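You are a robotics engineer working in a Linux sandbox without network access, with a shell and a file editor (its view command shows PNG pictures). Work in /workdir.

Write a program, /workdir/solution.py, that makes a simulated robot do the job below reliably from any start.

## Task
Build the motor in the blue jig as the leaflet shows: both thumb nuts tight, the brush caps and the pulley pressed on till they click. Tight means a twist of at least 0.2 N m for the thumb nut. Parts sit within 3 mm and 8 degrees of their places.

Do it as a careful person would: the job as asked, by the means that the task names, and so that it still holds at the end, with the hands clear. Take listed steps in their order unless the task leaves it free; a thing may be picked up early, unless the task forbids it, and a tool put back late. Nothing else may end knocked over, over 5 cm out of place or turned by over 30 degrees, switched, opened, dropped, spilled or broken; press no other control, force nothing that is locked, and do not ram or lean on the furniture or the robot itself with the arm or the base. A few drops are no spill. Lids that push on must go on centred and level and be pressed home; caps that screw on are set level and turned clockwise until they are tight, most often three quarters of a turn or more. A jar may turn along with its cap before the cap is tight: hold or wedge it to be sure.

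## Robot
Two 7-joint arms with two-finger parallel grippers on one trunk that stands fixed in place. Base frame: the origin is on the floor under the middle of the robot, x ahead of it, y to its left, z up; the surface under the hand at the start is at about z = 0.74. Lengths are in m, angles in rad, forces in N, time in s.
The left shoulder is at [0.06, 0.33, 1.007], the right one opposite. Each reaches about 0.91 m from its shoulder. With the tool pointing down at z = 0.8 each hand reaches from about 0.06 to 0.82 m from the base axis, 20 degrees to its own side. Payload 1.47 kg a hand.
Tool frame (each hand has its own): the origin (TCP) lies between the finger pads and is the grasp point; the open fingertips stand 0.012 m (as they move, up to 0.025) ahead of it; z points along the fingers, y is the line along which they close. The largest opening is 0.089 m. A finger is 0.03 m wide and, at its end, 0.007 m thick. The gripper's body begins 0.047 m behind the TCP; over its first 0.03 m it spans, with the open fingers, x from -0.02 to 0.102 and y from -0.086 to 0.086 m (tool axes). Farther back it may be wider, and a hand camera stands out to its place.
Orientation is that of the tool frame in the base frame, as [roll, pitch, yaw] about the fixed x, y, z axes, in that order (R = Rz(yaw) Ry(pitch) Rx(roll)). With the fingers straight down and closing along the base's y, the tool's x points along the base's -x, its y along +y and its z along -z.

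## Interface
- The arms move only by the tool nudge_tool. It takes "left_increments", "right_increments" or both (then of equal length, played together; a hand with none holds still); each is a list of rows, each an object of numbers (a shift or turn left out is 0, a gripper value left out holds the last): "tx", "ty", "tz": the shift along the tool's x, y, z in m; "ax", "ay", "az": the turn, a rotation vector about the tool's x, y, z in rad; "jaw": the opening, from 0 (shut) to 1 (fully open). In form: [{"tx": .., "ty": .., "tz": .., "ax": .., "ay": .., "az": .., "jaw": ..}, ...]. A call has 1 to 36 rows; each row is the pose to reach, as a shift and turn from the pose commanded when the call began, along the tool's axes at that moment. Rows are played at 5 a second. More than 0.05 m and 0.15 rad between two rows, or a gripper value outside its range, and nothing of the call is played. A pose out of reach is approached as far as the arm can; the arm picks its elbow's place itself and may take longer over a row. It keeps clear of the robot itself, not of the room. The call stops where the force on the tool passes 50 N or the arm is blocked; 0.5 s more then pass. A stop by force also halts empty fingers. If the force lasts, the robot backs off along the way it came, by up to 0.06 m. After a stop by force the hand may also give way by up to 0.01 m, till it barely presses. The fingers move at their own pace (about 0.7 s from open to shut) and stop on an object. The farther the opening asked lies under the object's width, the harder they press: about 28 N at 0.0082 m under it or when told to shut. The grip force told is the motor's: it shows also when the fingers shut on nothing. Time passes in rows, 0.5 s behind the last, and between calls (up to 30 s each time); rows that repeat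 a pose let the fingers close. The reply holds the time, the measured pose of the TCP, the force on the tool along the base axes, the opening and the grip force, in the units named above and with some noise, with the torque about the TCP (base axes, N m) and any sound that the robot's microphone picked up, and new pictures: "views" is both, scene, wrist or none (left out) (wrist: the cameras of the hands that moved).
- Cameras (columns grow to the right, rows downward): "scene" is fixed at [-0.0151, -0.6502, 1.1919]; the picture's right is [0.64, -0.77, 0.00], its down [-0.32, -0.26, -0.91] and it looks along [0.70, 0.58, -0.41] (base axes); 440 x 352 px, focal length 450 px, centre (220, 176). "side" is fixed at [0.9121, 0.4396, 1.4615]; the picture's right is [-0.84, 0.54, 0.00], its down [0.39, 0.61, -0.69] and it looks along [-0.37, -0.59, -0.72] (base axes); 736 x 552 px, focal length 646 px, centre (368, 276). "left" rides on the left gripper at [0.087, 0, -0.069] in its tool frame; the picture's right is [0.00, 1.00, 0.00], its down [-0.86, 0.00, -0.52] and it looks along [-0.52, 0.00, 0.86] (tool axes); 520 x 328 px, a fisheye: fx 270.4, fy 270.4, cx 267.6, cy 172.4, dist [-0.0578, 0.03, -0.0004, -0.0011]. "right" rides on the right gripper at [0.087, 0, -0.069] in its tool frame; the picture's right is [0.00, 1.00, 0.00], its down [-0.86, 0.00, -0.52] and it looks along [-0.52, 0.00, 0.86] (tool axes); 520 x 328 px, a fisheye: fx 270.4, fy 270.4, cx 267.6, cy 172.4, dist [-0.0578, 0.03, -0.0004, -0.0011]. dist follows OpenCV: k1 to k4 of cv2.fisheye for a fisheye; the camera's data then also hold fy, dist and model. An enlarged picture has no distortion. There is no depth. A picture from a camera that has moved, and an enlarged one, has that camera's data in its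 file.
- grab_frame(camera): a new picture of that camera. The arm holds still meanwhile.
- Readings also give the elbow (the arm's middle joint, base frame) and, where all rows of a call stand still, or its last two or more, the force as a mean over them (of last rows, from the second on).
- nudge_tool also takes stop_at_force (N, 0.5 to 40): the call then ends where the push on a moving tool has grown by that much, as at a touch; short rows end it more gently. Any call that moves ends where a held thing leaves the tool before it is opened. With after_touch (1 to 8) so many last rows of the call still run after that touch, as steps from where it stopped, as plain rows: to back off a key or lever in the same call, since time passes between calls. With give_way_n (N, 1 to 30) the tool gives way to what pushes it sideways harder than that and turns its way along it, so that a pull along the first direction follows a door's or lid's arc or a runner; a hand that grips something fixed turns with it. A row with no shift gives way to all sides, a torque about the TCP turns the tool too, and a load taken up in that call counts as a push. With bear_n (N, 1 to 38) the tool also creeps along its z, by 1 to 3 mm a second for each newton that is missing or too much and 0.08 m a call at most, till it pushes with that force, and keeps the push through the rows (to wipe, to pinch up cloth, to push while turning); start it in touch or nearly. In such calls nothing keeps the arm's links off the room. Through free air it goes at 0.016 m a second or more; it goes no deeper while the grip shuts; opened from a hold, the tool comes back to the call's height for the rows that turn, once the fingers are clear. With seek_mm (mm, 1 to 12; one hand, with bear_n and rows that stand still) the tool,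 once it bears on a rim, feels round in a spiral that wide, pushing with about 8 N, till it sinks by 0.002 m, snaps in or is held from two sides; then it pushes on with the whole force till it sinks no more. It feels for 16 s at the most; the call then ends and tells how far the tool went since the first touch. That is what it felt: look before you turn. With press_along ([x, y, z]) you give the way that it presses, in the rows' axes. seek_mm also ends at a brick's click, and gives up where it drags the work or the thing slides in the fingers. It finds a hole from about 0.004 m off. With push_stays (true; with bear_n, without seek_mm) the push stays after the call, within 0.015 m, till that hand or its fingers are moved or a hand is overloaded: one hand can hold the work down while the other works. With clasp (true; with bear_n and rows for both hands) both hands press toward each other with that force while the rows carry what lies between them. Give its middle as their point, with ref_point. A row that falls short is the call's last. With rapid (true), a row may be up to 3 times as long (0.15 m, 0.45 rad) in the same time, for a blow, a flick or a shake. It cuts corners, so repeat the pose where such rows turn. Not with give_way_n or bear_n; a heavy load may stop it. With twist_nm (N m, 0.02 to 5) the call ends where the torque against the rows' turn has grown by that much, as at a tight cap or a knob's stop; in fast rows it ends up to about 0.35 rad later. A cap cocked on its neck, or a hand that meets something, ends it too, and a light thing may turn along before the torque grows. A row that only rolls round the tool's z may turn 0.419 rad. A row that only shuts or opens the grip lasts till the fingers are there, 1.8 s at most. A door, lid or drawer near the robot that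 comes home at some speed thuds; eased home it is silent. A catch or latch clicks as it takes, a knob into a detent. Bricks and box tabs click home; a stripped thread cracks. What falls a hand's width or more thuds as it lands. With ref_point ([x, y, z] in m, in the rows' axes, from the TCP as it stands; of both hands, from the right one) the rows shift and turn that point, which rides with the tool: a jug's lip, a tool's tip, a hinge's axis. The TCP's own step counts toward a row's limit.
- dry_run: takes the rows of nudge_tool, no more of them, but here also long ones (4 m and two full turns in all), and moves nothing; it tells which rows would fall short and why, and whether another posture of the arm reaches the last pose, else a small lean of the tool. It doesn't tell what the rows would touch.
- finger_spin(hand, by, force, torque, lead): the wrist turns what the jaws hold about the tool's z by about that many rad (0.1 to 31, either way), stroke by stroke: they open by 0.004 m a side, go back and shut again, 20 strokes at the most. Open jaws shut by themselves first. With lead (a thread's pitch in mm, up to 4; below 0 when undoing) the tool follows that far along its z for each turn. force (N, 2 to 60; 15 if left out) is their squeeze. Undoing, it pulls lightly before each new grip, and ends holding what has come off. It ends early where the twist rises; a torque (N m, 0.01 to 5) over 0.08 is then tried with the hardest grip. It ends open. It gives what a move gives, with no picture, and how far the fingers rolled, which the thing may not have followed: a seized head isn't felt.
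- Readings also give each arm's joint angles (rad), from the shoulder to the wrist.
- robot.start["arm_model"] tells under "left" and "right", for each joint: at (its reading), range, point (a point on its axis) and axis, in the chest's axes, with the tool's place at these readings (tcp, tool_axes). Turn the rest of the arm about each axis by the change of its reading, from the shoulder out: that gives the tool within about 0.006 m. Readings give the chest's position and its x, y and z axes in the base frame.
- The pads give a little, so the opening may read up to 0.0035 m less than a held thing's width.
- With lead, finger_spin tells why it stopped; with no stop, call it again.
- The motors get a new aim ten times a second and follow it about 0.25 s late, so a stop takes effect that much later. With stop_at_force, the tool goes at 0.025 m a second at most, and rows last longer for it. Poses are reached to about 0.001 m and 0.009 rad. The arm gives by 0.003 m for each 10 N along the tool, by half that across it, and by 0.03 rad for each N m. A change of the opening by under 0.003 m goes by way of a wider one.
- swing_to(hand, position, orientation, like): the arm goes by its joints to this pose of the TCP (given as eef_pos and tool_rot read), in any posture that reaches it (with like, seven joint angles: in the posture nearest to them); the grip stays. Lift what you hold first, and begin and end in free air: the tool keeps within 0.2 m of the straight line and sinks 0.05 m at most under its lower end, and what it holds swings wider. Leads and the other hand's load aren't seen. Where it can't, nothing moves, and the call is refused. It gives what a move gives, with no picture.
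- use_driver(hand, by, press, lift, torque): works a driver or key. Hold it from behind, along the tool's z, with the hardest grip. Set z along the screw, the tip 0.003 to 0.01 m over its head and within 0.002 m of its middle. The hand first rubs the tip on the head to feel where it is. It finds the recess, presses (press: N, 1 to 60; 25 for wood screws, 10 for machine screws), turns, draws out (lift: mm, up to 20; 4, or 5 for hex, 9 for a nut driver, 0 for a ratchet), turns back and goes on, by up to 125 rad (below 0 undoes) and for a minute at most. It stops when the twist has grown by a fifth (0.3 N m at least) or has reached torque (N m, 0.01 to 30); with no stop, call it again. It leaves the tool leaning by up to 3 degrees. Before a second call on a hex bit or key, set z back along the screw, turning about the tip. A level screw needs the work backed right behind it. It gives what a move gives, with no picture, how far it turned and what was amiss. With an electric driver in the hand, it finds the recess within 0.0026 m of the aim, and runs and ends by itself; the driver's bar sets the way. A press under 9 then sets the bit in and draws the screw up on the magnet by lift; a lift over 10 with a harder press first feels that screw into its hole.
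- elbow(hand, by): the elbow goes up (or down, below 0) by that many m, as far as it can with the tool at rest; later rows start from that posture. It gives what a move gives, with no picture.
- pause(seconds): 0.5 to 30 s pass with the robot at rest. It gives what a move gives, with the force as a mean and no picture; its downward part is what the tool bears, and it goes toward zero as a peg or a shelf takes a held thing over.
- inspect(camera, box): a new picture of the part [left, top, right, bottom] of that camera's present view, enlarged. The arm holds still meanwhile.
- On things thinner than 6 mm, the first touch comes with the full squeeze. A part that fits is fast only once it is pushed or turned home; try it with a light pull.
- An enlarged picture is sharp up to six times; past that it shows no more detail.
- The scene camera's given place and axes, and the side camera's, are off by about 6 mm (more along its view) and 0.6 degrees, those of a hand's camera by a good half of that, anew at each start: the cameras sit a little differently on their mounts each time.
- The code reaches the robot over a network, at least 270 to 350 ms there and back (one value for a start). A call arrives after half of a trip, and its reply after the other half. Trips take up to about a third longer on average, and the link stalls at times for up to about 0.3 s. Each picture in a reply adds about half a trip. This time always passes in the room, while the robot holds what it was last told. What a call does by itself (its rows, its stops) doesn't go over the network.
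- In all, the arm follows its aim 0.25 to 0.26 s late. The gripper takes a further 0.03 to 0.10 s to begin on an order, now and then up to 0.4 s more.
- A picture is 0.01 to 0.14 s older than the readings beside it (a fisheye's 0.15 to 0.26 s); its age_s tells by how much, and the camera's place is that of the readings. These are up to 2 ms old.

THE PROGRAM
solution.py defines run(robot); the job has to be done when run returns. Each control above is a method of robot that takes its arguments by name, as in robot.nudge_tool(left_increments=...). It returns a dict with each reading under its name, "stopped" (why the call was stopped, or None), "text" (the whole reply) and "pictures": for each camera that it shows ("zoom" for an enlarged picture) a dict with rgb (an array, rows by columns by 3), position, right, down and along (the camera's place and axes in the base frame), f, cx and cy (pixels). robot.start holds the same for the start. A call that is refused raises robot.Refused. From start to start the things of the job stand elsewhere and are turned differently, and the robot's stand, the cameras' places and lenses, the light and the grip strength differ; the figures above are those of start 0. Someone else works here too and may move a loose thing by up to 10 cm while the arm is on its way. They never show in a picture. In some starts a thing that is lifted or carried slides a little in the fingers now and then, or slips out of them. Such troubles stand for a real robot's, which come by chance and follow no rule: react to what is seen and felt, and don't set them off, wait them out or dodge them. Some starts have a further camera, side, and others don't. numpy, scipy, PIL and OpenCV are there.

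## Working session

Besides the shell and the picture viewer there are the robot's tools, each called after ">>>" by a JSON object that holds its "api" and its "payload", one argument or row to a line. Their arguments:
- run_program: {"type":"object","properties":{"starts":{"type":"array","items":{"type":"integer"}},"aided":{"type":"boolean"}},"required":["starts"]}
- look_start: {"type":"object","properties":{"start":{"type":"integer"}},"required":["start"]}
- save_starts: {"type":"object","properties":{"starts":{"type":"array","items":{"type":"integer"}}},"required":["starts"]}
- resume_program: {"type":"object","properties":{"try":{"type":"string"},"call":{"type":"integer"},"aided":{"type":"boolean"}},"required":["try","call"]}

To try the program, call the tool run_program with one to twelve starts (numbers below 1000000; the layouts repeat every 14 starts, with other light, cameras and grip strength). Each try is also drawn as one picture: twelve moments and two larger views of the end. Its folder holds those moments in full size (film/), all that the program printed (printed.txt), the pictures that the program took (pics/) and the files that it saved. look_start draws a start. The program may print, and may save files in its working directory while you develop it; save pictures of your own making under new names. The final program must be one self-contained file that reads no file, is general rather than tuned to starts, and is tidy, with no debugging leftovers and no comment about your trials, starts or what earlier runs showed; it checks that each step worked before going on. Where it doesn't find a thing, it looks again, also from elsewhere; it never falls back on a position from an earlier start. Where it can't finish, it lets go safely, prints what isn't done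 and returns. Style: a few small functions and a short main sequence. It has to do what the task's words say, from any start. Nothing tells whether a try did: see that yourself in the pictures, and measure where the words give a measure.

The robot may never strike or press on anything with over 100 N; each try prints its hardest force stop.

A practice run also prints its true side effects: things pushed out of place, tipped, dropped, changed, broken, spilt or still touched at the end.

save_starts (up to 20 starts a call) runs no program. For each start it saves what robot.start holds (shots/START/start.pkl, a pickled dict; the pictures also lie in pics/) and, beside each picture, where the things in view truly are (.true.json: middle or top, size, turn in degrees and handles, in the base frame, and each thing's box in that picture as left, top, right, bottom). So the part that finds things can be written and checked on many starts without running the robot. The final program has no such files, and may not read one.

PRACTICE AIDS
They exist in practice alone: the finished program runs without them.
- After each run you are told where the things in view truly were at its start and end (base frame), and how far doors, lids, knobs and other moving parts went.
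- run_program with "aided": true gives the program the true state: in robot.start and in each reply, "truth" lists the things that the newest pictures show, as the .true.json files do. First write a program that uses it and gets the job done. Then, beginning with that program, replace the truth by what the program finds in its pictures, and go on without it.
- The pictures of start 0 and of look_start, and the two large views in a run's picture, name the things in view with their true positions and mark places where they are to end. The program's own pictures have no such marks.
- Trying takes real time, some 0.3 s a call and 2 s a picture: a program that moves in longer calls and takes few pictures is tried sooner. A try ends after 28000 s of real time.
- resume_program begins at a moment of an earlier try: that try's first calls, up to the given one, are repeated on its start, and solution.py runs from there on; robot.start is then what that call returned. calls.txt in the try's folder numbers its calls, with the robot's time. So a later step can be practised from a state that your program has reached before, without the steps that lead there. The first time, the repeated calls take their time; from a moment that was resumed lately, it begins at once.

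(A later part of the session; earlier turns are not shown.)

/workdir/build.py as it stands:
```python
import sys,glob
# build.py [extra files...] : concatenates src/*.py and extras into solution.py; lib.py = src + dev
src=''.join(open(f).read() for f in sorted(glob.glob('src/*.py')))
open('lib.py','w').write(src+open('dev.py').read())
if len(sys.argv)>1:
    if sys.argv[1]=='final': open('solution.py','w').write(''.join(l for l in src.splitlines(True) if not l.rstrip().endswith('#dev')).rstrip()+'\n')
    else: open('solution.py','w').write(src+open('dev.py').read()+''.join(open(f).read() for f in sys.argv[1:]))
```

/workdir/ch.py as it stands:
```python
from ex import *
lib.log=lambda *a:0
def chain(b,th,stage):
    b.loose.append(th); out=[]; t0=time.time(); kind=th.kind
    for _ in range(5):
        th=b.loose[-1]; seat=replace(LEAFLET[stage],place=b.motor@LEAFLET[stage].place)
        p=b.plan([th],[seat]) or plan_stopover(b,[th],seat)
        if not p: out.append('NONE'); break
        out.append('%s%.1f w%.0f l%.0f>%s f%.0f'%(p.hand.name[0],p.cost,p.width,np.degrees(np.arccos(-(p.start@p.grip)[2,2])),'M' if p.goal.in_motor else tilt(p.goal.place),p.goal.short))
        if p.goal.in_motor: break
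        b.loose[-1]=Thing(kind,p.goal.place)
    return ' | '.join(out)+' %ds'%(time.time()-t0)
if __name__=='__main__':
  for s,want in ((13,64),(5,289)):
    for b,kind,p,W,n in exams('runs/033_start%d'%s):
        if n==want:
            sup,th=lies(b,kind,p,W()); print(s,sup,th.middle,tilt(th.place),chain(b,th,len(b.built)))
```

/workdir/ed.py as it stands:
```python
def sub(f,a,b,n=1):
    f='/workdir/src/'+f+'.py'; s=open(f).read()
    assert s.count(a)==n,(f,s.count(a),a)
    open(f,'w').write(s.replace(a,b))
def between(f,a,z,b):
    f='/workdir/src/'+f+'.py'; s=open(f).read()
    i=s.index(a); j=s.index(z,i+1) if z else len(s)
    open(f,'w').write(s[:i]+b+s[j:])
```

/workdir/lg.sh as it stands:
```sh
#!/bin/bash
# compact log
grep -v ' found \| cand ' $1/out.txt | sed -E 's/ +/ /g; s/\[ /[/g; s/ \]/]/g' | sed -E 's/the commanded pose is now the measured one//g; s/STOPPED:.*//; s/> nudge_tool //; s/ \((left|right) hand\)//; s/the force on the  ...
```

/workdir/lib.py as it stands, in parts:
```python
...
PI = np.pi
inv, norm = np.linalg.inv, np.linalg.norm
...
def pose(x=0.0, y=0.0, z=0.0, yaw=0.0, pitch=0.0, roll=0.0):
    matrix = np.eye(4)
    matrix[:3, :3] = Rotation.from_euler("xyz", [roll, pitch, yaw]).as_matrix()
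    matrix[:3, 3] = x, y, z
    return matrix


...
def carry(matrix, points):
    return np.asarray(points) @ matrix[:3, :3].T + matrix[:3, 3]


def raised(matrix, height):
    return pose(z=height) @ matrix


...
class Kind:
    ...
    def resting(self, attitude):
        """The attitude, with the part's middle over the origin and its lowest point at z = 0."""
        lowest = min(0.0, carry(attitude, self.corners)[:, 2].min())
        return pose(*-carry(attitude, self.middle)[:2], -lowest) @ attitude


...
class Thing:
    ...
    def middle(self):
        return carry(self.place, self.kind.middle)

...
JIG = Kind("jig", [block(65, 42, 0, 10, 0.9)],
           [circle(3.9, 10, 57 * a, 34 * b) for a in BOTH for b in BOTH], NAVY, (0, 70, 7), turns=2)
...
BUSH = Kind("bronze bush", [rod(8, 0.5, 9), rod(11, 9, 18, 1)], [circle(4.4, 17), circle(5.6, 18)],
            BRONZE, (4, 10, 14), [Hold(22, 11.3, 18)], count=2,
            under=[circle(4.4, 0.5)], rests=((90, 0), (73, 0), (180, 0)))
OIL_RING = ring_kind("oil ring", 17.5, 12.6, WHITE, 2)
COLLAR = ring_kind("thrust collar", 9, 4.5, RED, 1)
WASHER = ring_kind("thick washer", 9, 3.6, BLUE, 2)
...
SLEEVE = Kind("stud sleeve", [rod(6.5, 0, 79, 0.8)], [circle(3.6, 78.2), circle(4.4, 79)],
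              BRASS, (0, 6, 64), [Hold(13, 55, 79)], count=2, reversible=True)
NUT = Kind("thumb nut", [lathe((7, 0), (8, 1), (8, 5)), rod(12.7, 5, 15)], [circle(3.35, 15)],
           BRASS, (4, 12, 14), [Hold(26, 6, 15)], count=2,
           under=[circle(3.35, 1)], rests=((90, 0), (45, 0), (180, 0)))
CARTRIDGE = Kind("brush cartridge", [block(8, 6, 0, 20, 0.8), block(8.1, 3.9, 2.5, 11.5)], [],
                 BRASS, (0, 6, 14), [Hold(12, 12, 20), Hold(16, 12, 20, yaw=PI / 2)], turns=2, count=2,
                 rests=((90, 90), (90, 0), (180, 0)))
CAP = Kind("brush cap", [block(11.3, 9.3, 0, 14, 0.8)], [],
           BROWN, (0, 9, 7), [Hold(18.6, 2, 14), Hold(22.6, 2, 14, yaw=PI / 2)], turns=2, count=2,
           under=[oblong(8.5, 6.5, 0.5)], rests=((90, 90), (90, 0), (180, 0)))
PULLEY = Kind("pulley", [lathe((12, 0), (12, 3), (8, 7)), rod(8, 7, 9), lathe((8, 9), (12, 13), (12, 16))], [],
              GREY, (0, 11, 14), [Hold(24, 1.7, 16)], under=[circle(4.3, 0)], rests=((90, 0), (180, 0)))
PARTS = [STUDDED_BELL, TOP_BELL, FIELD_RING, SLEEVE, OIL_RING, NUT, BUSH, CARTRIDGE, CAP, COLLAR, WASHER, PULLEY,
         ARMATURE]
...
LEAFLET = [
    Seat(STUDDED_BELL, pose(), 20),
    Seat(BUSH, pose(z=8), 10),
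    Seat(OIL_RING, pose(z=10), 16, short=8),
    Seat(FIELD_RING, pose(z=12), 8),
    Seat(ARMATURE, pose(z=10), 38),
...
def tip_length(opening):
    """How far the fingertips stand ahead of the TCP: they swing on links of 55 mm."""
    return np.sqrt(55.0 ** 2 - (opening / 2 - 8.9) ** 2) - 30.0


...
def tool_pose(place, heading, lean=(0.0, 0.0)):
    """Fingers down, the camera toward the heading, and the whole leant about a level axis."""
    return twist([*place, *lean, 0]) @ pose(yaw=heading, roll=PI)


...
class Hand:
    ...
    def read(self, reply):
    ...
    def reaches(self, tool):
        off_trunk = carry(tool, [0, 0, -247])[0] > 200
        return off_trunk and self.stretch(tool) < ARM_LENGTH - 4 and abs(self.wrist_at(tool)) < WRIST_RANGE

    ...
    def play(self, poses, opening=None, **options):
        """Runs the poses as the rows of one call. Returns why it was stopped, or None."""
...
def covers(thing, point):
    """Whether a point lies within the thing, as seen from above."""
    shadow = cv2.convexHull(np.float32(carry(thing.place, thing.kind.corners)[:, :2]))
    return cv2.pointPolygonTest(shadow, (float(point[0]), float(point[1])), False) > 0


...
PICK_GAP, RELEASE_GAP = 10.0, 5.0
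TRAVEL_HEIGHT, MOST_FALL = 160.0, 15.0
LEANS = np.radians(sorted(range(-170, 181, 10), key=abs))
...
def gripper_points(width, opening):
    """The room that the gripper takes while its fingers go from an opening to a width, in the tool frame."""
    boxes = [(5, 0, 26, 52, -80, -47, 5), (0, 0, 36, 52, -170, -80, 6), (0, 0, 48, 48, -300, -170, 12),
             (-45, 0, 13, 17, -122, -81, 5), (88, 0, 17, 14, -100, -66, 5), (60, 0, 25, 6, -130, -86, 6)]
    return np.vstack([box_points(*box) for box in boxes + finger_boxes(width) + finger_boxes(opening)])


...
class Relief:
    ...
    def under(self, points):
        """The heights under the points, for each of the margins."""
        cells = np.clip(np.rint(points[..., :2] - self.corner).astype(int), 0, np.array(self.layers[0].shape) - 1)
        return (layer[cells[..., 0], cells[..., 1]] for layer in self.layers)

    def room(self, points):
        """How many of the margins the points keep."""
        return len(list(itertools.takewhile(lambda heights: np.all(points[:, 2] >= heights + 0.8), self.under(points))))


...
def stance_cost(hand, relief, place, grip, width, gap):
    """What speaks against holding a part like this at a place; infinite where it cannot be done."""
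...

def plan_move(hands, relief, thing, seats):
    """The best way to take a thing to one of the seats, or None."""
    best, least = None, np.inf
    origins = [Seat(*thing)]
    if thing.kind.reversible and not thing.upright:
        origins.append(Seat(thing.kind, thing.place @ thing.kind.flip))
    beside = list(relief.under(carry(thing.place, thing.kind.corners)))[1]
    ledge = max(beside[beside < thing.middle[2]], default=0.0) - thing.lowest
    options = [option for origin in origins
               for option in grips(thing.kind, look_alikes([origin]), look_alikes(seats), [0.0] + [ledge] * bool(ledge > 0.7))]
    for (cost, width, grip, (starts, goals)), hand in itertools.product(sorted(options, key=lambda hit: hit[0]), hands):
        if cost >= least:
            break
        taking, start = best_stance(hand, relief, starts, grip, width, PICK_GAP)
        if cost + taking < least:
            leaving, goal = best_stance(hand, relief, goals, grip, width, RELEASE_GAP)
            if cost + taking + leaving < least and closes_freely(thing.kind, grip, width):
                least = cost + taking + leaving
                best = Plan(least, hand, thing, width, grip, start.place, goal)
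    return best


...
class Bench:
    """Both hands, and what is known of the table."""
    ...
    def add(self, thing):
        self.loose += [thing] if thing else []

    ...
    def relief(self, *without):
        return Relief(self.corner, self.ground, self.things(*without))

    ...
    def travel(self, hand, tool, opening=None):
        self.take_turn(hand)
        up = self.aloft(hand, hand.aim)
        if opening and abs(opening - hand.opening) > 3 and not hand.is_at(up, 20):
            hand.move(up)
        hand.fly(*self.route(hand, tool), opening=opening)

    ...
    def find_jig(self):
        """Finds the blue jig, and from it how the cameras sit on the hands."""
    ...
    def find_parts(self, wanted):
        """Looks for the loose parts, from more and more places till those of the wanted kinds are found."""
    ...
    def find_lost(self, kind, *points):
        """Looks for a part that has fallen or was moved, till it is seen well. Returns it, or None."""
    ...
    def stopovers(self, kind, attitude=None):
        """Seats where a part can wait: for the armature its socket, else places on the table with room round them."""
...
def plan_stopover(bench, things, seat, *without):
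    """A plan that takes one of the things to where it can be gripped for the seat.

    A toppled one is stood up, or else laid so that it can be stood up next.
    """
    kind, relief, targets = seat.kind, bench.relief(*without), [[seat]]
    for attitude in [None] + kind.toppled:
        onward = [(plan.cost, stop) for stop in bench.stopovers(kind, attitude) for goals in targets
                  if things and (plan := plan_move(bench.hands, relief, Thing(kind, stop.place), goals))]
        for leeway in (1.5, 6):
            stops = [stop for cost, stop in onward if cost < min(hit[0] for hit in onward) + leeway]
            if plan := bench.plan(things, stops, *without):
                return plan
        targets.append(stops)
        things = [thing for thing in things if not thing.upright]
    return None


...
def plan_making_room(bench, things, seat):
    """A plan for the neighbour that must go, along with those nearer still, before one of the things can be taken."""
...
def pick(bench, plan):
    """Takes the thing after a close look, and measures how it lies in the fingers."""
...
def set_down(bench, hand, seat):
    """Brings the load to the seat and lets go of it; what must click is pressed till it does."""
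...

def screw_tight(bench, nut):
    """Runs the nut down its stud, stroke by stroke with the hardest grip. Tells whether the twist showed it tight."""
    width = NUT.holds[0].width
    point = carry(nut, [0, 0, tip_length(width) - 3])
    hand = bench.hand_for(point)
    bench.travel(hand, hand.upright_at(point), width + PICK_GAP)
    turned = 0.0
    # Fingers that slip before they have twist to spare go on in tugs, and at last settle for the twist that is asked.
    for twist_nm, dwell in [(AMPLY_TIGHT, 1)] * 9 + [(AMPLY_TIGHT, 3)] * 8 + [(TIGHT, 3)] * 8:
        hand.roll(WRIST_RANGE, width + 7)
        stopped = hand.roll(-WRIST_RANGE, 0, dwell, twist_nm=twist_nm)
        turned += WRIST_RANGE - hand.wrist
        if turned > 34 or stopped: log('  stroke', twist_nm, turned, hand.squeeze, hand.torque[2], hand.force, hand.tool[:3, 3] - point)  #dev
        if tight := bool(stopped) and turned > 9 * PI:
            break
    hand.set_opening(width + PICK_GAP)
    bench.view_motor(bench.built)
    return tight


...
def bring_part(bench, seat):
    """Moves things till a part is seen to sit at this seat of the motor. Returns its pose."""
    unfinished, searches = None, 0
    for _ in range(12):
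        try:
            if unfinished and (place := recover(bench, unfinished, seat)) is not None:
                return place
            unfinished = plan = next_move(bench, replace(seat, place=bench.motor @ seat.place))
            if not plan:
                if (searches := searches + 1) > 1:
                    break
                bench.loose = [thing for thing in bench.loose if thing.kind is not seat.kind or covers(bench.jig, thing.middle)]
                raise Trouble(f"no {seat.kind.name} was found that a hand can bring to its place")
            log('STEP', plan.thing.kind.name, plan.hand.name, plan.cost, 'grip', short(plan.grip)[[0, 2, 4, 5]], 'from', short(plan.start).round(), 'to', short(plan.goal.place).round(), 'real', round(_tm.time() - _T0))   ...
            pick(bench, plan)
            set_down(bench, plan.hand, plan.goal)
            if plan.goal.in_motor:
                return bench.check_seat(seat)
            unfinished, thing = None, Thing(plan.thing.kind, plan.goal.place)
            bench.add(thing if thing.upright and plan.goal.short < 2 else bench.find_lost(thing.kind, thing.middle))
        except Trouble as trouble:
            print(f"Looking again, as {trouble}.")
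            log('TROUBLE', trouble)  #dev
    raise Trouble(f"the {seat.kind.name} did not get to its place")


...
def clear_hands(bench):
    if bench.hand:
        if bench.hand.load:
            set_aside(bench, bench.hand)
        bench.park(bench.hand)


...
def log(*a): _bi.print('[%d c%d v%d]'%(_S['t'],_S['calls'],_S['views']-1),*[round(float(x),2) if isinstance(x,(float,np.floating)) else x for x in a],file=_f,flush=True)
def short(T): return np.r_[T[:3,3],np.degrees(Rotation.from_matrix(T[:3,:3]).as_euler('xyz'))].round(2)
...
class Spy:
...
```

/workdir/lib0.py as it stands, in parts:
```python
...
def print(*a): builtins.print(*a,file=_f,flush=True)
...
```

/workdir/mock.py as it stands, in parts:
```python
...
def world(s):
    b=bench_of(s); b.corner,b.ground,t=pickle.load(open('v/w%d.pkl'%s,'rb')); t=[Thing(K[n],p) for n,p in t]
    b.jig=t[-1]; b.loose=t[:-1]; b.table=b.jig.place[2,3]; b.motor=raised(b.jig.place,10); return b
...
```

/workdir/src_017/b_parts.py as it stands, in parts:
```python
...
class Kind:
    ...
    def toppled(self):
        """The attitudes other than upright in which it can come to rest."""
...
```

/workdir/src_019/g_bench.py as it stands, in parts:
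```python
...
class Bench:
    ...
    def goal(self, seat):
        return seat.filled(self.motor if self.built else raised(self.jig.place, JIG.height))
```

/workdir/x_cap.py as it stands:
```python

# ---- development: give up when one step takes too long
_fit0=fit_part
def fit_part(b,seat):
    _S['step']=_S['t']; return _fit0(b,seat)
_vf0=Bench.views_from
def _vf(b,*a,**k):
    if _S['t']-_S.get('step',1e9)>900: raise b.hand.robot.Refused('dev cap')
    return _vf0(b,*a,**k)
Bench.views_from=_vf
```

```bash
cd /workdir && python3 - <<'E'
from ed import *
sub('h_work','bench.relief(*without), [[seat]]','bench.relief(*things, *without), [[seat]]')
E
python3 build.py; cat > pl2.py <<'E'
# offline: parts that have come to rest against the jig, the rack or the leaflet
from ch import *
s=int(sys.argv[1]); rng=np.random.default_rng(s)
for stage in (1,3,5,6,9,10,11,13,15,17,19):
  kind=LEAFLET[stage].kind
  for where in 'jrl':
    b=world(s); b.built=LEAFLET[:stage]
    for q in LEAFLET[:stage+1]: b.loose.remove([t for t in b.loose if t.kind is q.kind][0])
    b.loose=[t for t in b.loose if not covers(b.jig,t.middle)]; rel=b.relief(); jy=b.jig.place[1,3]
    att=kind.toppled[0] if kind not in (OIL_RING,WASHER,COLLAR) else pose()
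    x,y,dx={'j':(470,jy+rng.uniform(-50,50),1),'r':(640,jy+rng.uniform(130,200),1),'l':(740,jy+rng.uniform(-200,50),1)}[where]
    for _ in range(120):
        T=pose(x,y,b.table,PI/2)@kind.resting(att); x+=dx
        if rel.room(carry(T,kind.corners)+[0,0,2.5])<1: break
    print(kind.name,where,T[:2,3].round(),chain(b,Thing(kind,T),stage),flush=True)
E
(OMP_NUM_THREADS=1 python3 ch.py; OMP_NUM_THREADS=1 timeout 500 python3 pl2.py 5 > o2 ) & OMP_NUM_THREADS=1 timeout 560 python3 pl2.py 2; wait; grep NONE o2
```

```text
bronze bush j [ 511. -127.] r5.9 w18 l0>90 f0 | l7.5 w22 l30>0 f2 | r1.4 w22 l0>M f0 12s
bronze bush r [665.  69.] l6.7 w18 l0>90 f0 | l7.4 w22 l30>0 f2 | r1.4 w22 l0>M f0 12s
13 0.9095501849803694 [563.63   4.65 774.7 ] 63 l8.9 w22 l11>0 f0 | l1.5 w22 lnan>M f0 2s
5 0.883853686397554 [610.49 131.03 751.71] 90 l7.6 w16 l45>90 f0 | r9.6 w24 l40>0 f5 | l1.3 w24 l0>M f2 13s
bronze bush l [ 802. -235.] NONE 54s
field ring j [ 470. -105.] NONE 24s
field ring r [662.  56.] l3.9 w52 l30>90 f0 | l13.4 w58 l60>M f0 24s
field ring l [ 747. -150.] r9.5 w58 l20>0 f0 | r1.6 w58 l0>M f0 2s
thrust collar j [ 512. -105.] NONE 3s
thrust collar r [664.  98.] l6.9 w18 l0>M f0 0s
thrust collar l [ 804. -177.] NONE 1s
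stud sleeve j [ 514. -115.] NONE 17s
stud sleeve r [667.  58.] NONE 17s
stud sleeve l [ 806. -232.] NONE 16s
oil ring j [493. -93.] r6.3 w35 l10>M f0 0s
oil ring r [655.  98.] l4.8 w35 l0>M f0 0s
oil ring l [ 795. -121.] NONE 1s
bronze bush j [ 500. -120.] NONE 59s
bronze bush r [665.  29.] l6.0 w22 l0>90 f0 | r7.1 w22 l60>0 f1 | r1.2 w22 l0>M f0 13s
bronze bush l [740. -95.] NONE 59s
thick washer j [ 502. -106.] r15.0 w18 l60>0 f1 | r2.1 w18 l0>M f0 3s
thick washer r [664.  64.] l6.7 w18 l0>M f0 0s
thick washer l [ 804. -143.] NONE 1s
thumb nut j [ 509. -141.] l6.8 w15 l45>90 f0 | l8.9 w26 l30>0 f6 | r1.4 w26 l0>M f6 14s
thumb nut r [664.  60.] l16.5 w26 l30>0 f14 | r1.1 w26 l0>M f6 1s
thumb nut l [800. -68.] NONE 49s
brush cartridge j [513. -79.] NONE 16s
brush cartridge r [665.  93.] NONE 17s
brush cartridge l [ 805. -294.] NONE 18s
brush cap j [ 510. -122.] NONE 25s
brush cap r [662.  49.] l4.4 w23 l0>90 f0 | l11.2 w23 l60>0 f12 | r5.0 w19 l0>M f8 11s
brush cap l [ 802. -287.] NONE 22s
pulley j [510. -54.] NONE 21s
pulley r [664.  55.] l3.4 w24 l0>90 f0 | r9.8 w24 l40>0 f5 | r1.2 w24 l0>M f2 10s
bronze bush l [ 784. -142.] NONE 63s
stud sleeve j [515.  55.] NONE 18s
stud sleeve l [ 785. -103.] NONE 17s
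oil ring j [504.  86.] NONE 3s
oil ring l [770.  55.] NONE 1s
bronze bush j [500.  47.] NONE 60s
bronze bush l [774.  84.] NONE 56s
thumb nut j [503.  62.] NONE 51s
thumb nut l [775.  47.] NONE 48s
brush cartridge j [503.  33.] NONE 17s
brush cartridge r [667. 245.] NONE 15s
brush cartridge l [779.  24.] NONE 15s
brush cap j [510.  83.] NONE 21s
```

```bash
cd /workdir && python3 - <<'E'
from ed import *
sub('f_plan','''def plan_move(hands''','''def plan_raking(hands, relief, thing):
    """The best way to draw a thing into the open with the edge of the shut fingertips, as (hand, tool, shift), or None."""
    best, least = None, np.inf
    corners = carry(raised(thing.place, 2), thing.kind.corners)
    for heading, lean, turn, hand in itertools.product(np.arange(0, 2 * PI, PI / 12), (0.3, 0.5, 0.75), (0, PI), hands):
        way, across = pose(yaw=heading)[:3, :2].T
        rooms = [relief.room(corners + share * RAKE * way) for share in (0.1, 0.3, 0.6, 1.0, 1.4)]
        if min(rooms):
            tool = tool_pose((0, 0, 0), heading + turn, lean * across[:2])
            spot = thing.middle + 0.6 * ((corners - thing.middle) @ way).min() * way
            tool[:3, 3] = np.r_[spot[:2], thing.highest] - carry(tool, [15 * np.cos(turn), 0, tip_length(0)])
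            cost = lean - sum(rooms) / 3 + sum(stance_cost(hand, relief, place, inv(thing.place) @ tool, 0, 0)
                                               for place in (thing.place, pose(*RAKE * way) @ thing.place))
            if cost < least:
                best, least = (hand, tool, RAKE * way), cost
    return best


def plan_move(hands''')
sub('f_plan','TRAVEL_HEIGHT, MOST_FALL = 160.0, 15.0','TRAVEL_HEIGHT, MOST_FALL, RAKE = 160.0, 15.0, 40.0')
sub('h_work','''def screw_tight(''','''def rake_out(bench, thing):
    """Draws a thing that lies where no grip suits it into the open, and looks where it ends. Tells whether it could try."""
    plan = thing.lowest < bench.table + JIG.height + 2 and plan_raking(bench.hands, bench.relief(thing), thing)
    if plan:
        hand, tool, shift = plan
        log('RAKE', thing.kind.name, hand.name, thing.middle.round(), shift.round(), short(tool).round())  #dev
        bench.travel(hand, raised(tool, 8), 0.1)
        hand.play(hand.way([raised(tool, (thing.lowest - thing.highest) / 2)], 1.5), stop_at_force=3)
        log('  touch', hand.tool[2, 3] - tool[2, 3], hand.force)  #dev
        hand.play(hand.way([pose(*shift) @ hand.aim], 2), stop_at_force=12)
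        bench.loose.remove(thing)
        bench.add(bench.find_lost(thing.kind, thing.middle + shift))
    return bool(plan)


def screw_tight(''')
sub('h_work','''            if not plan:
                if (searches := searches + 1) > 1:
''','''            if not plan:
                if any(rake_out(bench, thing) for thing in bench.loose if thing.kind is seat.kind):
                    continue
                if (searches := searches + 1) > 1:
''')
s=open('ch.py').read()
s=s.replace("        if not p: out.append('NONE'); break\n","""        if not p and plan_making_room(b,[th],seat): out.append('ROOM'); break
        if not p and (r:=plan_raking(b.hands,b.relief(th),th)): out.append('rake%s'%r[2][:2].round()); b.loose[-1]=Thing(kind,pose(*r[2])@th.place); continue
        if not p: out.append('NONE'); break
""").replace("if not p and plan_making_room","if not p and 0 and plan_making_room")
open('ch.py','w').write(s)
E
cat > x_rake.py <<'E'

# ---- development: raking
def run(robot):
    robot=Spy(robot); b=Bench(robot); b.find_jig(); b.find_parts(PARTS)
    for kind,lay in ((WASHER,0),(OIL_RING,0),(CAP,1),(CARTRIDGE,1),(PULLEY,1),(SLEEVE,1),(NUT,1),(BUSH,1)):
        try:
            th=[t for t in b.loose if t.kind is kind][0]
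            if lay:
                p=b.plan([t for t in b.loose if t.kind is kind],b.stopovers(kind,kind.toppled[0]))
                if not p: log('no lay',kind.name); continue
                pick(b,p); set_down(b,p.hand,p.goal); th=b.find_lost(kind,Thing(kind,p.goal.place).middle); b.add(th)
            ok=rake_out(b,th); n=b.loose[-1]; log('RAKED',kind.name,ok,round(th.place[2,2],2),(n.middle-th.middle).round(),round(n.place[2,2],2))
        except Trouble as t: log('TROUBLE',t)
        except Exception: log(_tb.format_exc())
    clear_hands(b)
E
python3 build.py x_rake.py; sed -i "s/for stage in (1,3,5,6,9,10,11,13,15,17,19)/for stage in map(int,sys.argv[2:])/" pl2.py
(OMP_NUM_THREADS=1 timeout 300 python3 pl2.py 5 5 6 9 11 15 > o2 ) & OMP_NUM_THREADS=1 timeout 300 python3 pl2.py 2 5 6 9 11 15 | grep 'rake\|NONE'; wait; grep 'rake\|NONE' o2
```

```text
stud sleeve r [667.  43.] rake[-40.   0.] | l8.7 w13 l50>0 f0 | r2.2 w13 l0>M f0 18s
thick washer j [511. -75.] NONE 3s
thick washer l [ 804. -193.] NONE 1s
brush cartridge j [ 503. -103.] NONE 18s
brush cartridge r [665.  88.] rake[-28.  28.] | l9.9 w16 l50>0 f6 | r3.0 w12 l0>M f0 21s
brush cartridge l [ 805. -131.] NONE 19s
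oil ring l [776. -88.] rake[-20. -35.] | r7.8 w35 l10>M f0 2s
thick washer l [740. -63.] NONE 2s
brush cartridge j [513.  76.] NONE 17s
brush cartridge r [667. 207.] rake[-40.   0.] | l9.8 w16 l50>0 f6 | r4.1 w12 l0>M f0 20s
brush cartridge l [779.  45.] NONE 18s
```

```bash
cd /workdir && cat > t.py <<'E'
from ch import *
for s,stage,x,y in ((5,15,513,76),(5,15,779,45),(2,11,804,-193),(2,15,805,-131),(2,11,511,-75)):
    b=world(s); b.built=LEAFLET[:stage]; kind=LEAFLET[stage].kind
    for q in LEAFLET[:stage+1]: b.loose.remove([t for t in b.loose if t.kind is q.kind][0])
    b.loose=[t for t in b.loose if not covers(b.jig,t.middle)]; rel=b.relief()
    att=kind.toppled[0] if kind is not WASHER else pose(); T=pose(0,0,b.table,PI/2)@kind.resting(att); T[:2,3]=x,y; th=Thing(kind,T)
    print(s,kind.name,th.middle.round(),(next(rel.under(th.middle+np.outer(np.arange(-60,50,5),[1,0,0])))-b.table).round().astype(int).tolist())
    way=np.array([-1.,0,0]); corners=carry(raised(T,2),kind.corners); print(' rooms',[rel.room(corners+q*40*way) for q in (.1,.3,.6,1,1.4)])
    for lean in (.3,.5,.75):
        tool=tool_pose((0,0,0),0,(0,-lean)); spot=th.middle+.6*((corners-th.middle)@way).min()*way; tool[:3,3]=np.r_[spot[:2],th.highest]-carry(tool,[-15,0,tip_length(0)])
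        P=carry(tool,gripper_points(0,0)); d=P[:,2]-next(rel.under(P)); h=b.hands[y<0]; print('  ',lean,h.reaches(tool),h.reaches(raised(tool,160)),d.min().round(1),gripper_points(0,0)[d.argmin()])
E
OMP_NUM_THREADS=1 python3 t.py
```

```text
5 brush cartridge [513.  86. 746.] [0, 0, 0, 0, 0, 0, 0, 0, 0, 0, 0, 0, 0, 0, 10, 10, 10, 10, 10, 10, 10, 107]
 rooms [2, 4, 4, 4, 4]
   0.3 True True -86.1 [15.    7.   24.28]
   0.5 True True -39.6 [ -1.36  20.33 -11.72]
   0.75 True True -34.6 [  9.55  20.33 -11.72]
5 brush cartridge [779.  55. 746.] [0, 0, 0, 0, 0, 0, 0, 0, 0, 0, 0, 0, 0, 0, 18, 26, 42, 54, 72, 84, 102, 114]
 rooms [2, 4, 4, 4, 4]
   0.3 True False -124.3 [105. -14. -66.]
   0.5 True True -45.6 [15.   -7.   24.28]
   0.75 True True -27.6 [15.   -7.   24.28]
2 thick washer [ 804. -193.  743.] [0, 0, 0, 0, 0, 0, 0, 0, 0, 0, 0, 0, 0, 0, 14, 26, 36, 54, 66, 84, 96, 114]
 rooms [2, 4, 4, 4, 4]
   0.3 True False -128.3 [105. -14. -66.]
   0.5 True True -49.6 [15.   -7.   24.28]
   0.75 True True -31.6 [15.   -7.   24.28]
2 brush cartridge [ 805. -121.  745.] [0, 0, 0, 0, 0, 0, 0, 0, 0, 0, 0, 0, 0, 0, 18, 26, 42, 54, 72, 84, 102, 114]
 rooms [2, 4, 4, 4, 4]
   0.3 False False -124.3 [105. -14. -66.]
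   0.5 True True -45.6 [15.   -7.   24.28]
   0.75 True True -27.6 [15.   -7.   24.28]
2 thick washer [511. -75. 743.] [0, 0, 0, 0, 0, 0, 0, 0, 0, 0, 0, 0, 0, 0, 10, 10, 10, 10, 107, 107, 107, 107]
 rooms [1, 3, 4, 4, 4]
   0.3 True True -92.6 [ 6.82  7.   24.28]
   0.5 True True -88.5 [ 6.82  7.   24.28]
   0.75 True True -80.4 [12.27  7.   24.28]
```

```bash
cd /workdir && python3 - <<'E'
from ed import *
between('f_plan','def plan_raking','def plan_move','''def plan_raking(hands, relief, thing):
    """The best way to draw a thing into the open with an edge of the shut fingertips, as (hand, tool, shift), or None."""
    best, least = None, np.inf
    corners = carry(raised(thing.place, 2), thing.kind.corners)
    for heading in np.arange(0, 2 * PI, PI / 12):
        way, across = pose(yaw=heading)[:3, :2].T
        rooms = [relief.room(corners + share * RAKE * way) for share in (0.2, 0.4, 0.7, 1.0, 1.4)]
        spot = thing.middle + 0.5 * ((corners - thing.middle) @ way).min() * way
        for lean, turn, hand in itertools.product((0.3, 0.5, 0.75) if min(rooms) else (), np.arange(4) * PI / 2, hands):
            tool = tool_pose((0, 0, 0), heading + turn, lean * across[:2])
            tool[:3, 3] = np.r_[spot[:2], thing.highest] - carry(tool, [15 * np.cos(turn), 7 * np.sin(turn), tip_length(0)])
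            cost = lean - sum(rooms) / 3 + sum(
                stance_cost(hand, relief, pose(*share * RAKE * way) @ thing.place, inv(thing.place) @ tool, 0, 0)
                for share in (0.3, 1.0))
            if cost < least:
                best, least = (hand, tool, RAKE * way), cost
    return best


''')
sub('h_work','''        bench.travel(hand, raised(tool, 8), 0.1)
        hand.play(hand.way([raised(tool, (thing.lowest - thing.highest) / 2)], 1.5), stop_at_force=3)
''','''        bench.travel(hand, pose(*0.3 * shift) @ raised(tool, 12), 0.1)
        hand.play(hand.way([raised(tool, 3), raised(tool, -5)], 1.2), stop_at_force=3)
''')
s=open('t.py').read(); i=s.index("    print(s,kind"); open('t.py','w').write(s[:i]+"    print(s,kind.name,chain(b,th,stage))\n")
E
python3 build.py x_rake.py; OMP_NUM_THREADS=1 python3 t.py
```

```text
5 brush cartridge rake[-40.   0.] | l8.6 w16 l60>0 f3 | l2.9 w12 l0>M f0 20s
5 brush cartridge rake[-40.   0.] | rake[-28.  28.] | l12.1 w16 l50>0 f3 | r4.1 w12 l0>M f0 39s
2 thick washer rake[-40.   0.] | r6.5 w18 l10>M f0 2s
2 brush cartridge rake[-40.   0.] | rake[-35. -20.] | r3.5 w16 l0>90 f0 | l8.7 w16 l60>0 f3 | r2.8 w12 l0>M f0 49s
2 thick washer rake[-28.  28.] | r2.4 w18 l0>M f0 4s
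```

>>> {"api": "run_program", "payload": {
  "starts": [1,4]
}}

```text
start 1: the program ran to its end; ended at 1248 s after 434 calls; force stops 0; side effects: none; picture: runs/034_start1/film.png
truly, at the start (base frame, m): studded end bell middle [0.428, 0.032, 0.8], turned 12.0 degrees; bronze bush middle [0.569, 0.092, 0.749], turned 42.0 degrees; bronze bush middle [0.716, 0.007, 0.749], turned -77.0 degrees; oil ring middle [0.747, -0.167, 0.744], turned 29.0 degrees; oil ring middle [0.407, 0.191, 0.744], turned 176.0 degrees; field ring middle [0.554, 0.164, 0.766], turned -122.0 degrees; armature middle [0.536, -0.048, 0.809], turned 121.0 degrees; stud sleeve middle [0.699, 0.147, 0.785], turned -90.0 degrees; stud sleeve middle [0.699, 0.089, 0.785], turned -90.0 degrees; thrust collar middle [0.685, -0.147, 0.744], turned -108.0 degrees; top end bell middle [0.46, -0.232, 0.764], turned -61.0 degrees; thick washer middle [0.357, -0.341, 0.744], turned -86.0 degrees; brush cartridge middle [0.643, -0.241, 0.75], turned 17.0 degrees; thick washer middle [0.428, -0.037, 0.744], turned -156.0 degrees; brush cartridge middle [0.613, 0.075, 0.75], turned 123.0 degrees; thumb nut middle [0.598, -0.33, 0.747], turned 64.0 degrees
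truly, at the end (base frame, m): studded end bell middle [0.428, 0.032, 0.8], turned 12.0 degrees; bronze bush middle [0.569, 0.092, 0.749], turned 42.0 degrees; bronze bush middle [0.332, -0.06, 0.75], turned -145.0 degrees; oil ring middle [0.747, -0.167, 0.744], turned 29.0 degrees; oil ring middle [0.407, 0.189, 0.744], turned 176.0 degrees; field ring middle [0.554, 0.164, 0.766], turned -122.0 degrees; armature middle [0.536, -0.048, 0.809], turned 121.0 degrees; stud sleeve middle [0.452, 0.301, 0.746], turned 171.0 degrees; stud sleeve middle [0.699, 0.089, 0.785], turned -90.0 degrees; thrust collar middle [0.685, -0.147, 0.744], turned -108.0 degrees; top end bell middle [0.46, -0.232, 0.764], turned -61.0 degrees; thick washer middle [0.357, -0.341, 0.744], turned -86.0 degrees; brush cartridge middle [0.463, -0.116, 0.746], turned -59.0 degrees; thick washer middle [0.427, -0.051, 0.744], turned -156.0 degrees; brush cartridge middle [0.613, 0.075, 0.75], turned 123.0 degrees; thumb nut middle [0.567, -0.183, 0.753], turned 179.0 degrees

start 4: the program ran to its end; ended at 1314 s after 445 calls; force stops 0; side effects: none; picture: runs/034_start4/film.png
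truly, at the start (base frame, m): studded end bell middle [0.394, 0.241, 0.8], turned -91.0 degrees; bronze bush middle [0.342, 0.013, 0.749], turned -88.0 degrees; bronze bush middle [0.68, 0.032, 0.749], turned 100.0 degrees; oil ring middle [0.398, -0.003, 0.744], turned 53.0 degrees; oil ring middle [0.597, 0.253, 0.744], turned -65.0 degrees; field ring middle [0.555, 0.134, 0.766], turned -93.0 degrees; armature middle [0.701, 0.341, 0.799], turned -63.0 degrees; stud sleeve middle [0.699, 0.197, 0.785], turned -90.0 degrees; stud sleeve middle [0.699, 0.139, 0.785], turned -90.0 degrees; thrust collar middle [0.524, 0.292, 0.744], turned -15.0 degrees; top end bell middle [0.543, -0.171, 0.764], turned -56.0 degrees; thick washer middle [0.442, -0.333, 0.744], turned 176.0 degrees; brush cartridge middle [0.664, -0.231, 0.75], turned -50.0 degrees; thick washer middle [0.771, -0.289, 0.744], turned 51.0 degrees; brush cartridge middle [0.489, -0.003, 0.75], turned -4.0 degrees; thumb nut middle [0.485, 0.215, 0.747], turned 65.0 degrees
truly, at the end (base frame, m): studded end bell middle [0.394, 0.241, 0.8], turned -91.0 degrees; bronze bush middle [0.339, -0.044, 0.751], turned 38.0 degrees; bronze bush middle [0.68, 0.032, 0.749], turned 100.0 degrees; oil ring middle [0.405, 0.016, 0.744], turned 53.0 degrees; oil ring middle [0.597, 0.253, 0.744], turned -65.0 degrees; field ring middle [0.555, 0.134, 0.766], turned -93.0 degrees; armature middle [0.701, 0.341, 0.799], turned -63.0 degrees; stud sleeve middle [0.44, 0.11, 0.746], turned 150.0 degrees; stud sleeve middle [0.699, 0.139, 0.785], turned -90.0 degrees; thrust collar middle [0.524, 0.292, 0.744], turned -15.0 degrees; top end bell middle [0.543, -0.171, 0.764], turned -56.0 degrees; thick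 washer middle [0.495, -0.256, 0.744], turned 161.0 degrees; brush cartridge middle [0.664, -0.231, 0.75], turned -50.0 degrees; thick washer middle [0.771, -0.289, 0.744], turned 51.0 degrees; brush cartridge middle [0.373, -0.134, 0.746], turned -87.0 degrees; thumb nut middle [0.485, 0.215, 0.747], turned 65.0 degrees
```

```bash
cd /workdir && for d in runs/034_*; do echo == $d; ./lg.sh $d | grep 'RAKE\|touch\|TROUBLE\|no lay\|Error' | cut -c1-130; done
```

```text
== runs/034_start1
[154 c85 v39] RAKE thick washer right [428. -37. 744.] [-0. -40. 0.] [428. -25. 775. 180. -17. 90.]
[193 c89 v39] touch 0.47 [0.4 -0.7 -0.1]
[237 c107 v47] RAKED thick washer True 1.0 [-1. -14. -0.] 1.0
[237 c107 v47] RAKE oil ring left [406. 191. 744.] [10. -39. 0.] [404. 199. 773. -163. 0. 15.]
[263 c110 v47] touch -0.57 [-1. -1. 1.]
[308 c128 v55] RAKED oil ring True 1.0 [1. -2. -0.] 1.0
[390 c158 v66] RAKE brush cap right [377. -135. 747.] [35. -20. 0.] [372. -132. 779. -163. 0. 60.]
[415 c160 v66] touch -0.44 [0.6 -0.4 1.4]
[460 c178 v74] RAKED brush cap True 1.0 [17. -12. -0.] 1.0
[556 c211 v85] RAKE brush cartridge right [462. -110. 746.] [10. -39. 0.] [461. -105. 777. -163. 0. 15.]
[579 c213 v85] touch -0.59 [-0.3 -0.2 0.2]
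[625 c231 v93] RAKED brush cartridge True -0.0 [1. -6. 0.] 0.01
[708 c261 v104] RAKE pulley right [370. 114. 752.] [-28. -28. 0.] [379. 123. 791. 180. -17. 45.]
[733 c264 v104] touch -0.04 [-0.7 -0.1 -0.4]
[782 c283 v112] RAKED pulley True 0.0 [-2. -0. 0.] 0.0
[858 c312 v123] RAKE stud sleeve left [418. 308. 746.] [35. -20. 0.] [401. 318. 780. 180. 17. -30.]
[881 c314 v123] touch -5.2 [-0.3 -1.1 0.2]
[926 c332 v131] RAKED stud sleeve True 0.0 [34. -7. 0.] 0.0
[1003 c362 v142] RAKE thumb nut right [580. -183. 752.] [-40. 0. 0.] [594. -183. 793. 180. -17. -0.]
[1029 c364 v142] touch -1.59 [0.1 0.4 -0.2]
[1074 c382 v150] RAKED thumb nut True -0.02 [-13. 0. -0.] 0.01
[1157 c412 v161] RAKE bronze bush left [368. -81. 750.] [-35. 20. 0.] [379. -87. 790. 180. -17. -30.]
[1184 c415 v161] touch -5.72 [0.2 -0.3 0.3]
[1232 c433 v169] RAKED bronze bush True 0.3 [-36. 21. 0.] 0.3
== runs/034_start4
[132 c75 v35] RAKE thick washer right [442. -334. 744.] [20. 35. 0.] [440. -337. 773. 163. 0. -30.]
[167 c78 v35] touch -5.35 [-0.2 -0.1 -0.5]
[212 c96 v43] RAKED thick washer True 1.0 [54. 78. -0.] 1.0
[212 c96 v43] RAKE oil ring left [398. -3. 744.] [10. 39. 0.] [396. -11. 773. 163. 0. -15.]
[238 c100 v43] touch -0.55 [0.4 0.7 -0.7]
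[308 c126 v51] RAKED oil ring True 1.0 [7. 20. -0.] 1.0
[393 c157 v62] RAKE brush cap right [438. -75. 749.] [10. -39. 0.] [437. -71. 784. -163. 0. 15.]
[419 c159 v62] touch -0.2 [0.3 -0.7 0.]
[465 c177 v70] RAKED brush cap True -0.0 [1. -3. 0.] -0.0
[546 c206 v81] RAKE brush cartridge right [373. -135. 746.] [0. 40. 0.] [373. -139. 777. 163. 0. -0.]
[570 c208 v81] touch -0.82 [0.6 -0.1 0.7]
[615 c226 v89] RAKED brush cartridge True -0.0 [0. 1. 0.] -0.0
[731 c265 v100] RAKE pulley right [466. -10. 752.] [-35. -20. 0.] [478. -4. 791. 180. -17. 30.]
[753 c267 v100] touch -0.33 [-0.3 -0.8 0.9]
[799 c285 v108] RAKED pulley True 0.0 [-1. -0. -0.] 0.0
[907 c323 v119] RAKE stud sleeve left [441. 113. 746.] [-35. -20. 0.] [457. 122. 778. -163. 0. -60.]
[931 c325 v119] touch -0.61 [0.3 0.7 0.]
[977 c343 v127] RAKED stud sleeve True 0.0 [-2. -3. -0.] 0.0
[1059 c373 v138] RAKE thumb nut right [420. -210. 753.] [28. -28. 0.] [415. -205. 791. -163. 0. 45.]
[1085 c375 v138] touch -2.29 [0.6 0.3 0.5]
[1130 c393 v146] RAKED thumb nut True -0.01 [6. -24. -5.] 1.0
[1216 c422 v157] RAKE bronze bush left [378. -52. 750.] [-39. 10. 0.] [390. -56. 790. 180. -17. -15.]
[1246 c426 v157] touch -3.81 [1.3 0.6 1.9]
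[1295 c444 v165] RAKED bronze bush True 0.3 [-38. 9. 1.] -0.01
```

```bash
cd /workdir && python3 - <<'E'
from ed import *
sub('h_work',"hand.play(hand.way([pose(*shift) @ hand.aim], 2), stop_at_force=12)","hand.play([hand.aim] * 3 + hand.way([pose(*shift) @ hand.aim], 1.5), bear_n=3)")
E
cat > x_rake2.py <<'E'

# ---- development: the first two dropped parts are raked
_rec0=recover
def recover(b,plan,seat):
    r=_rec0(b,plan,seat); th=b.loose[-1] if b.loose else None
    if r is None and th and th.kind is plan.thing.kind and _S.get('rk',0)<2 and th.kind.height<90:
        _S['rk']=_S.get('rk',0)+1; ok=rake_out(b,th); n=b.loose[-1] if b.loose else th
        log('RAKED',th.kind.name,ok,round(th.place[2,2],2),(n.middle-th.middle).round(),round(n.place[2,2],2))
    return r
_P=[0.22]*20
E
python3 build.py x_cap.py x_drop.py x_rake2.py; cp -r src src_035
```

```text
(no output)
```

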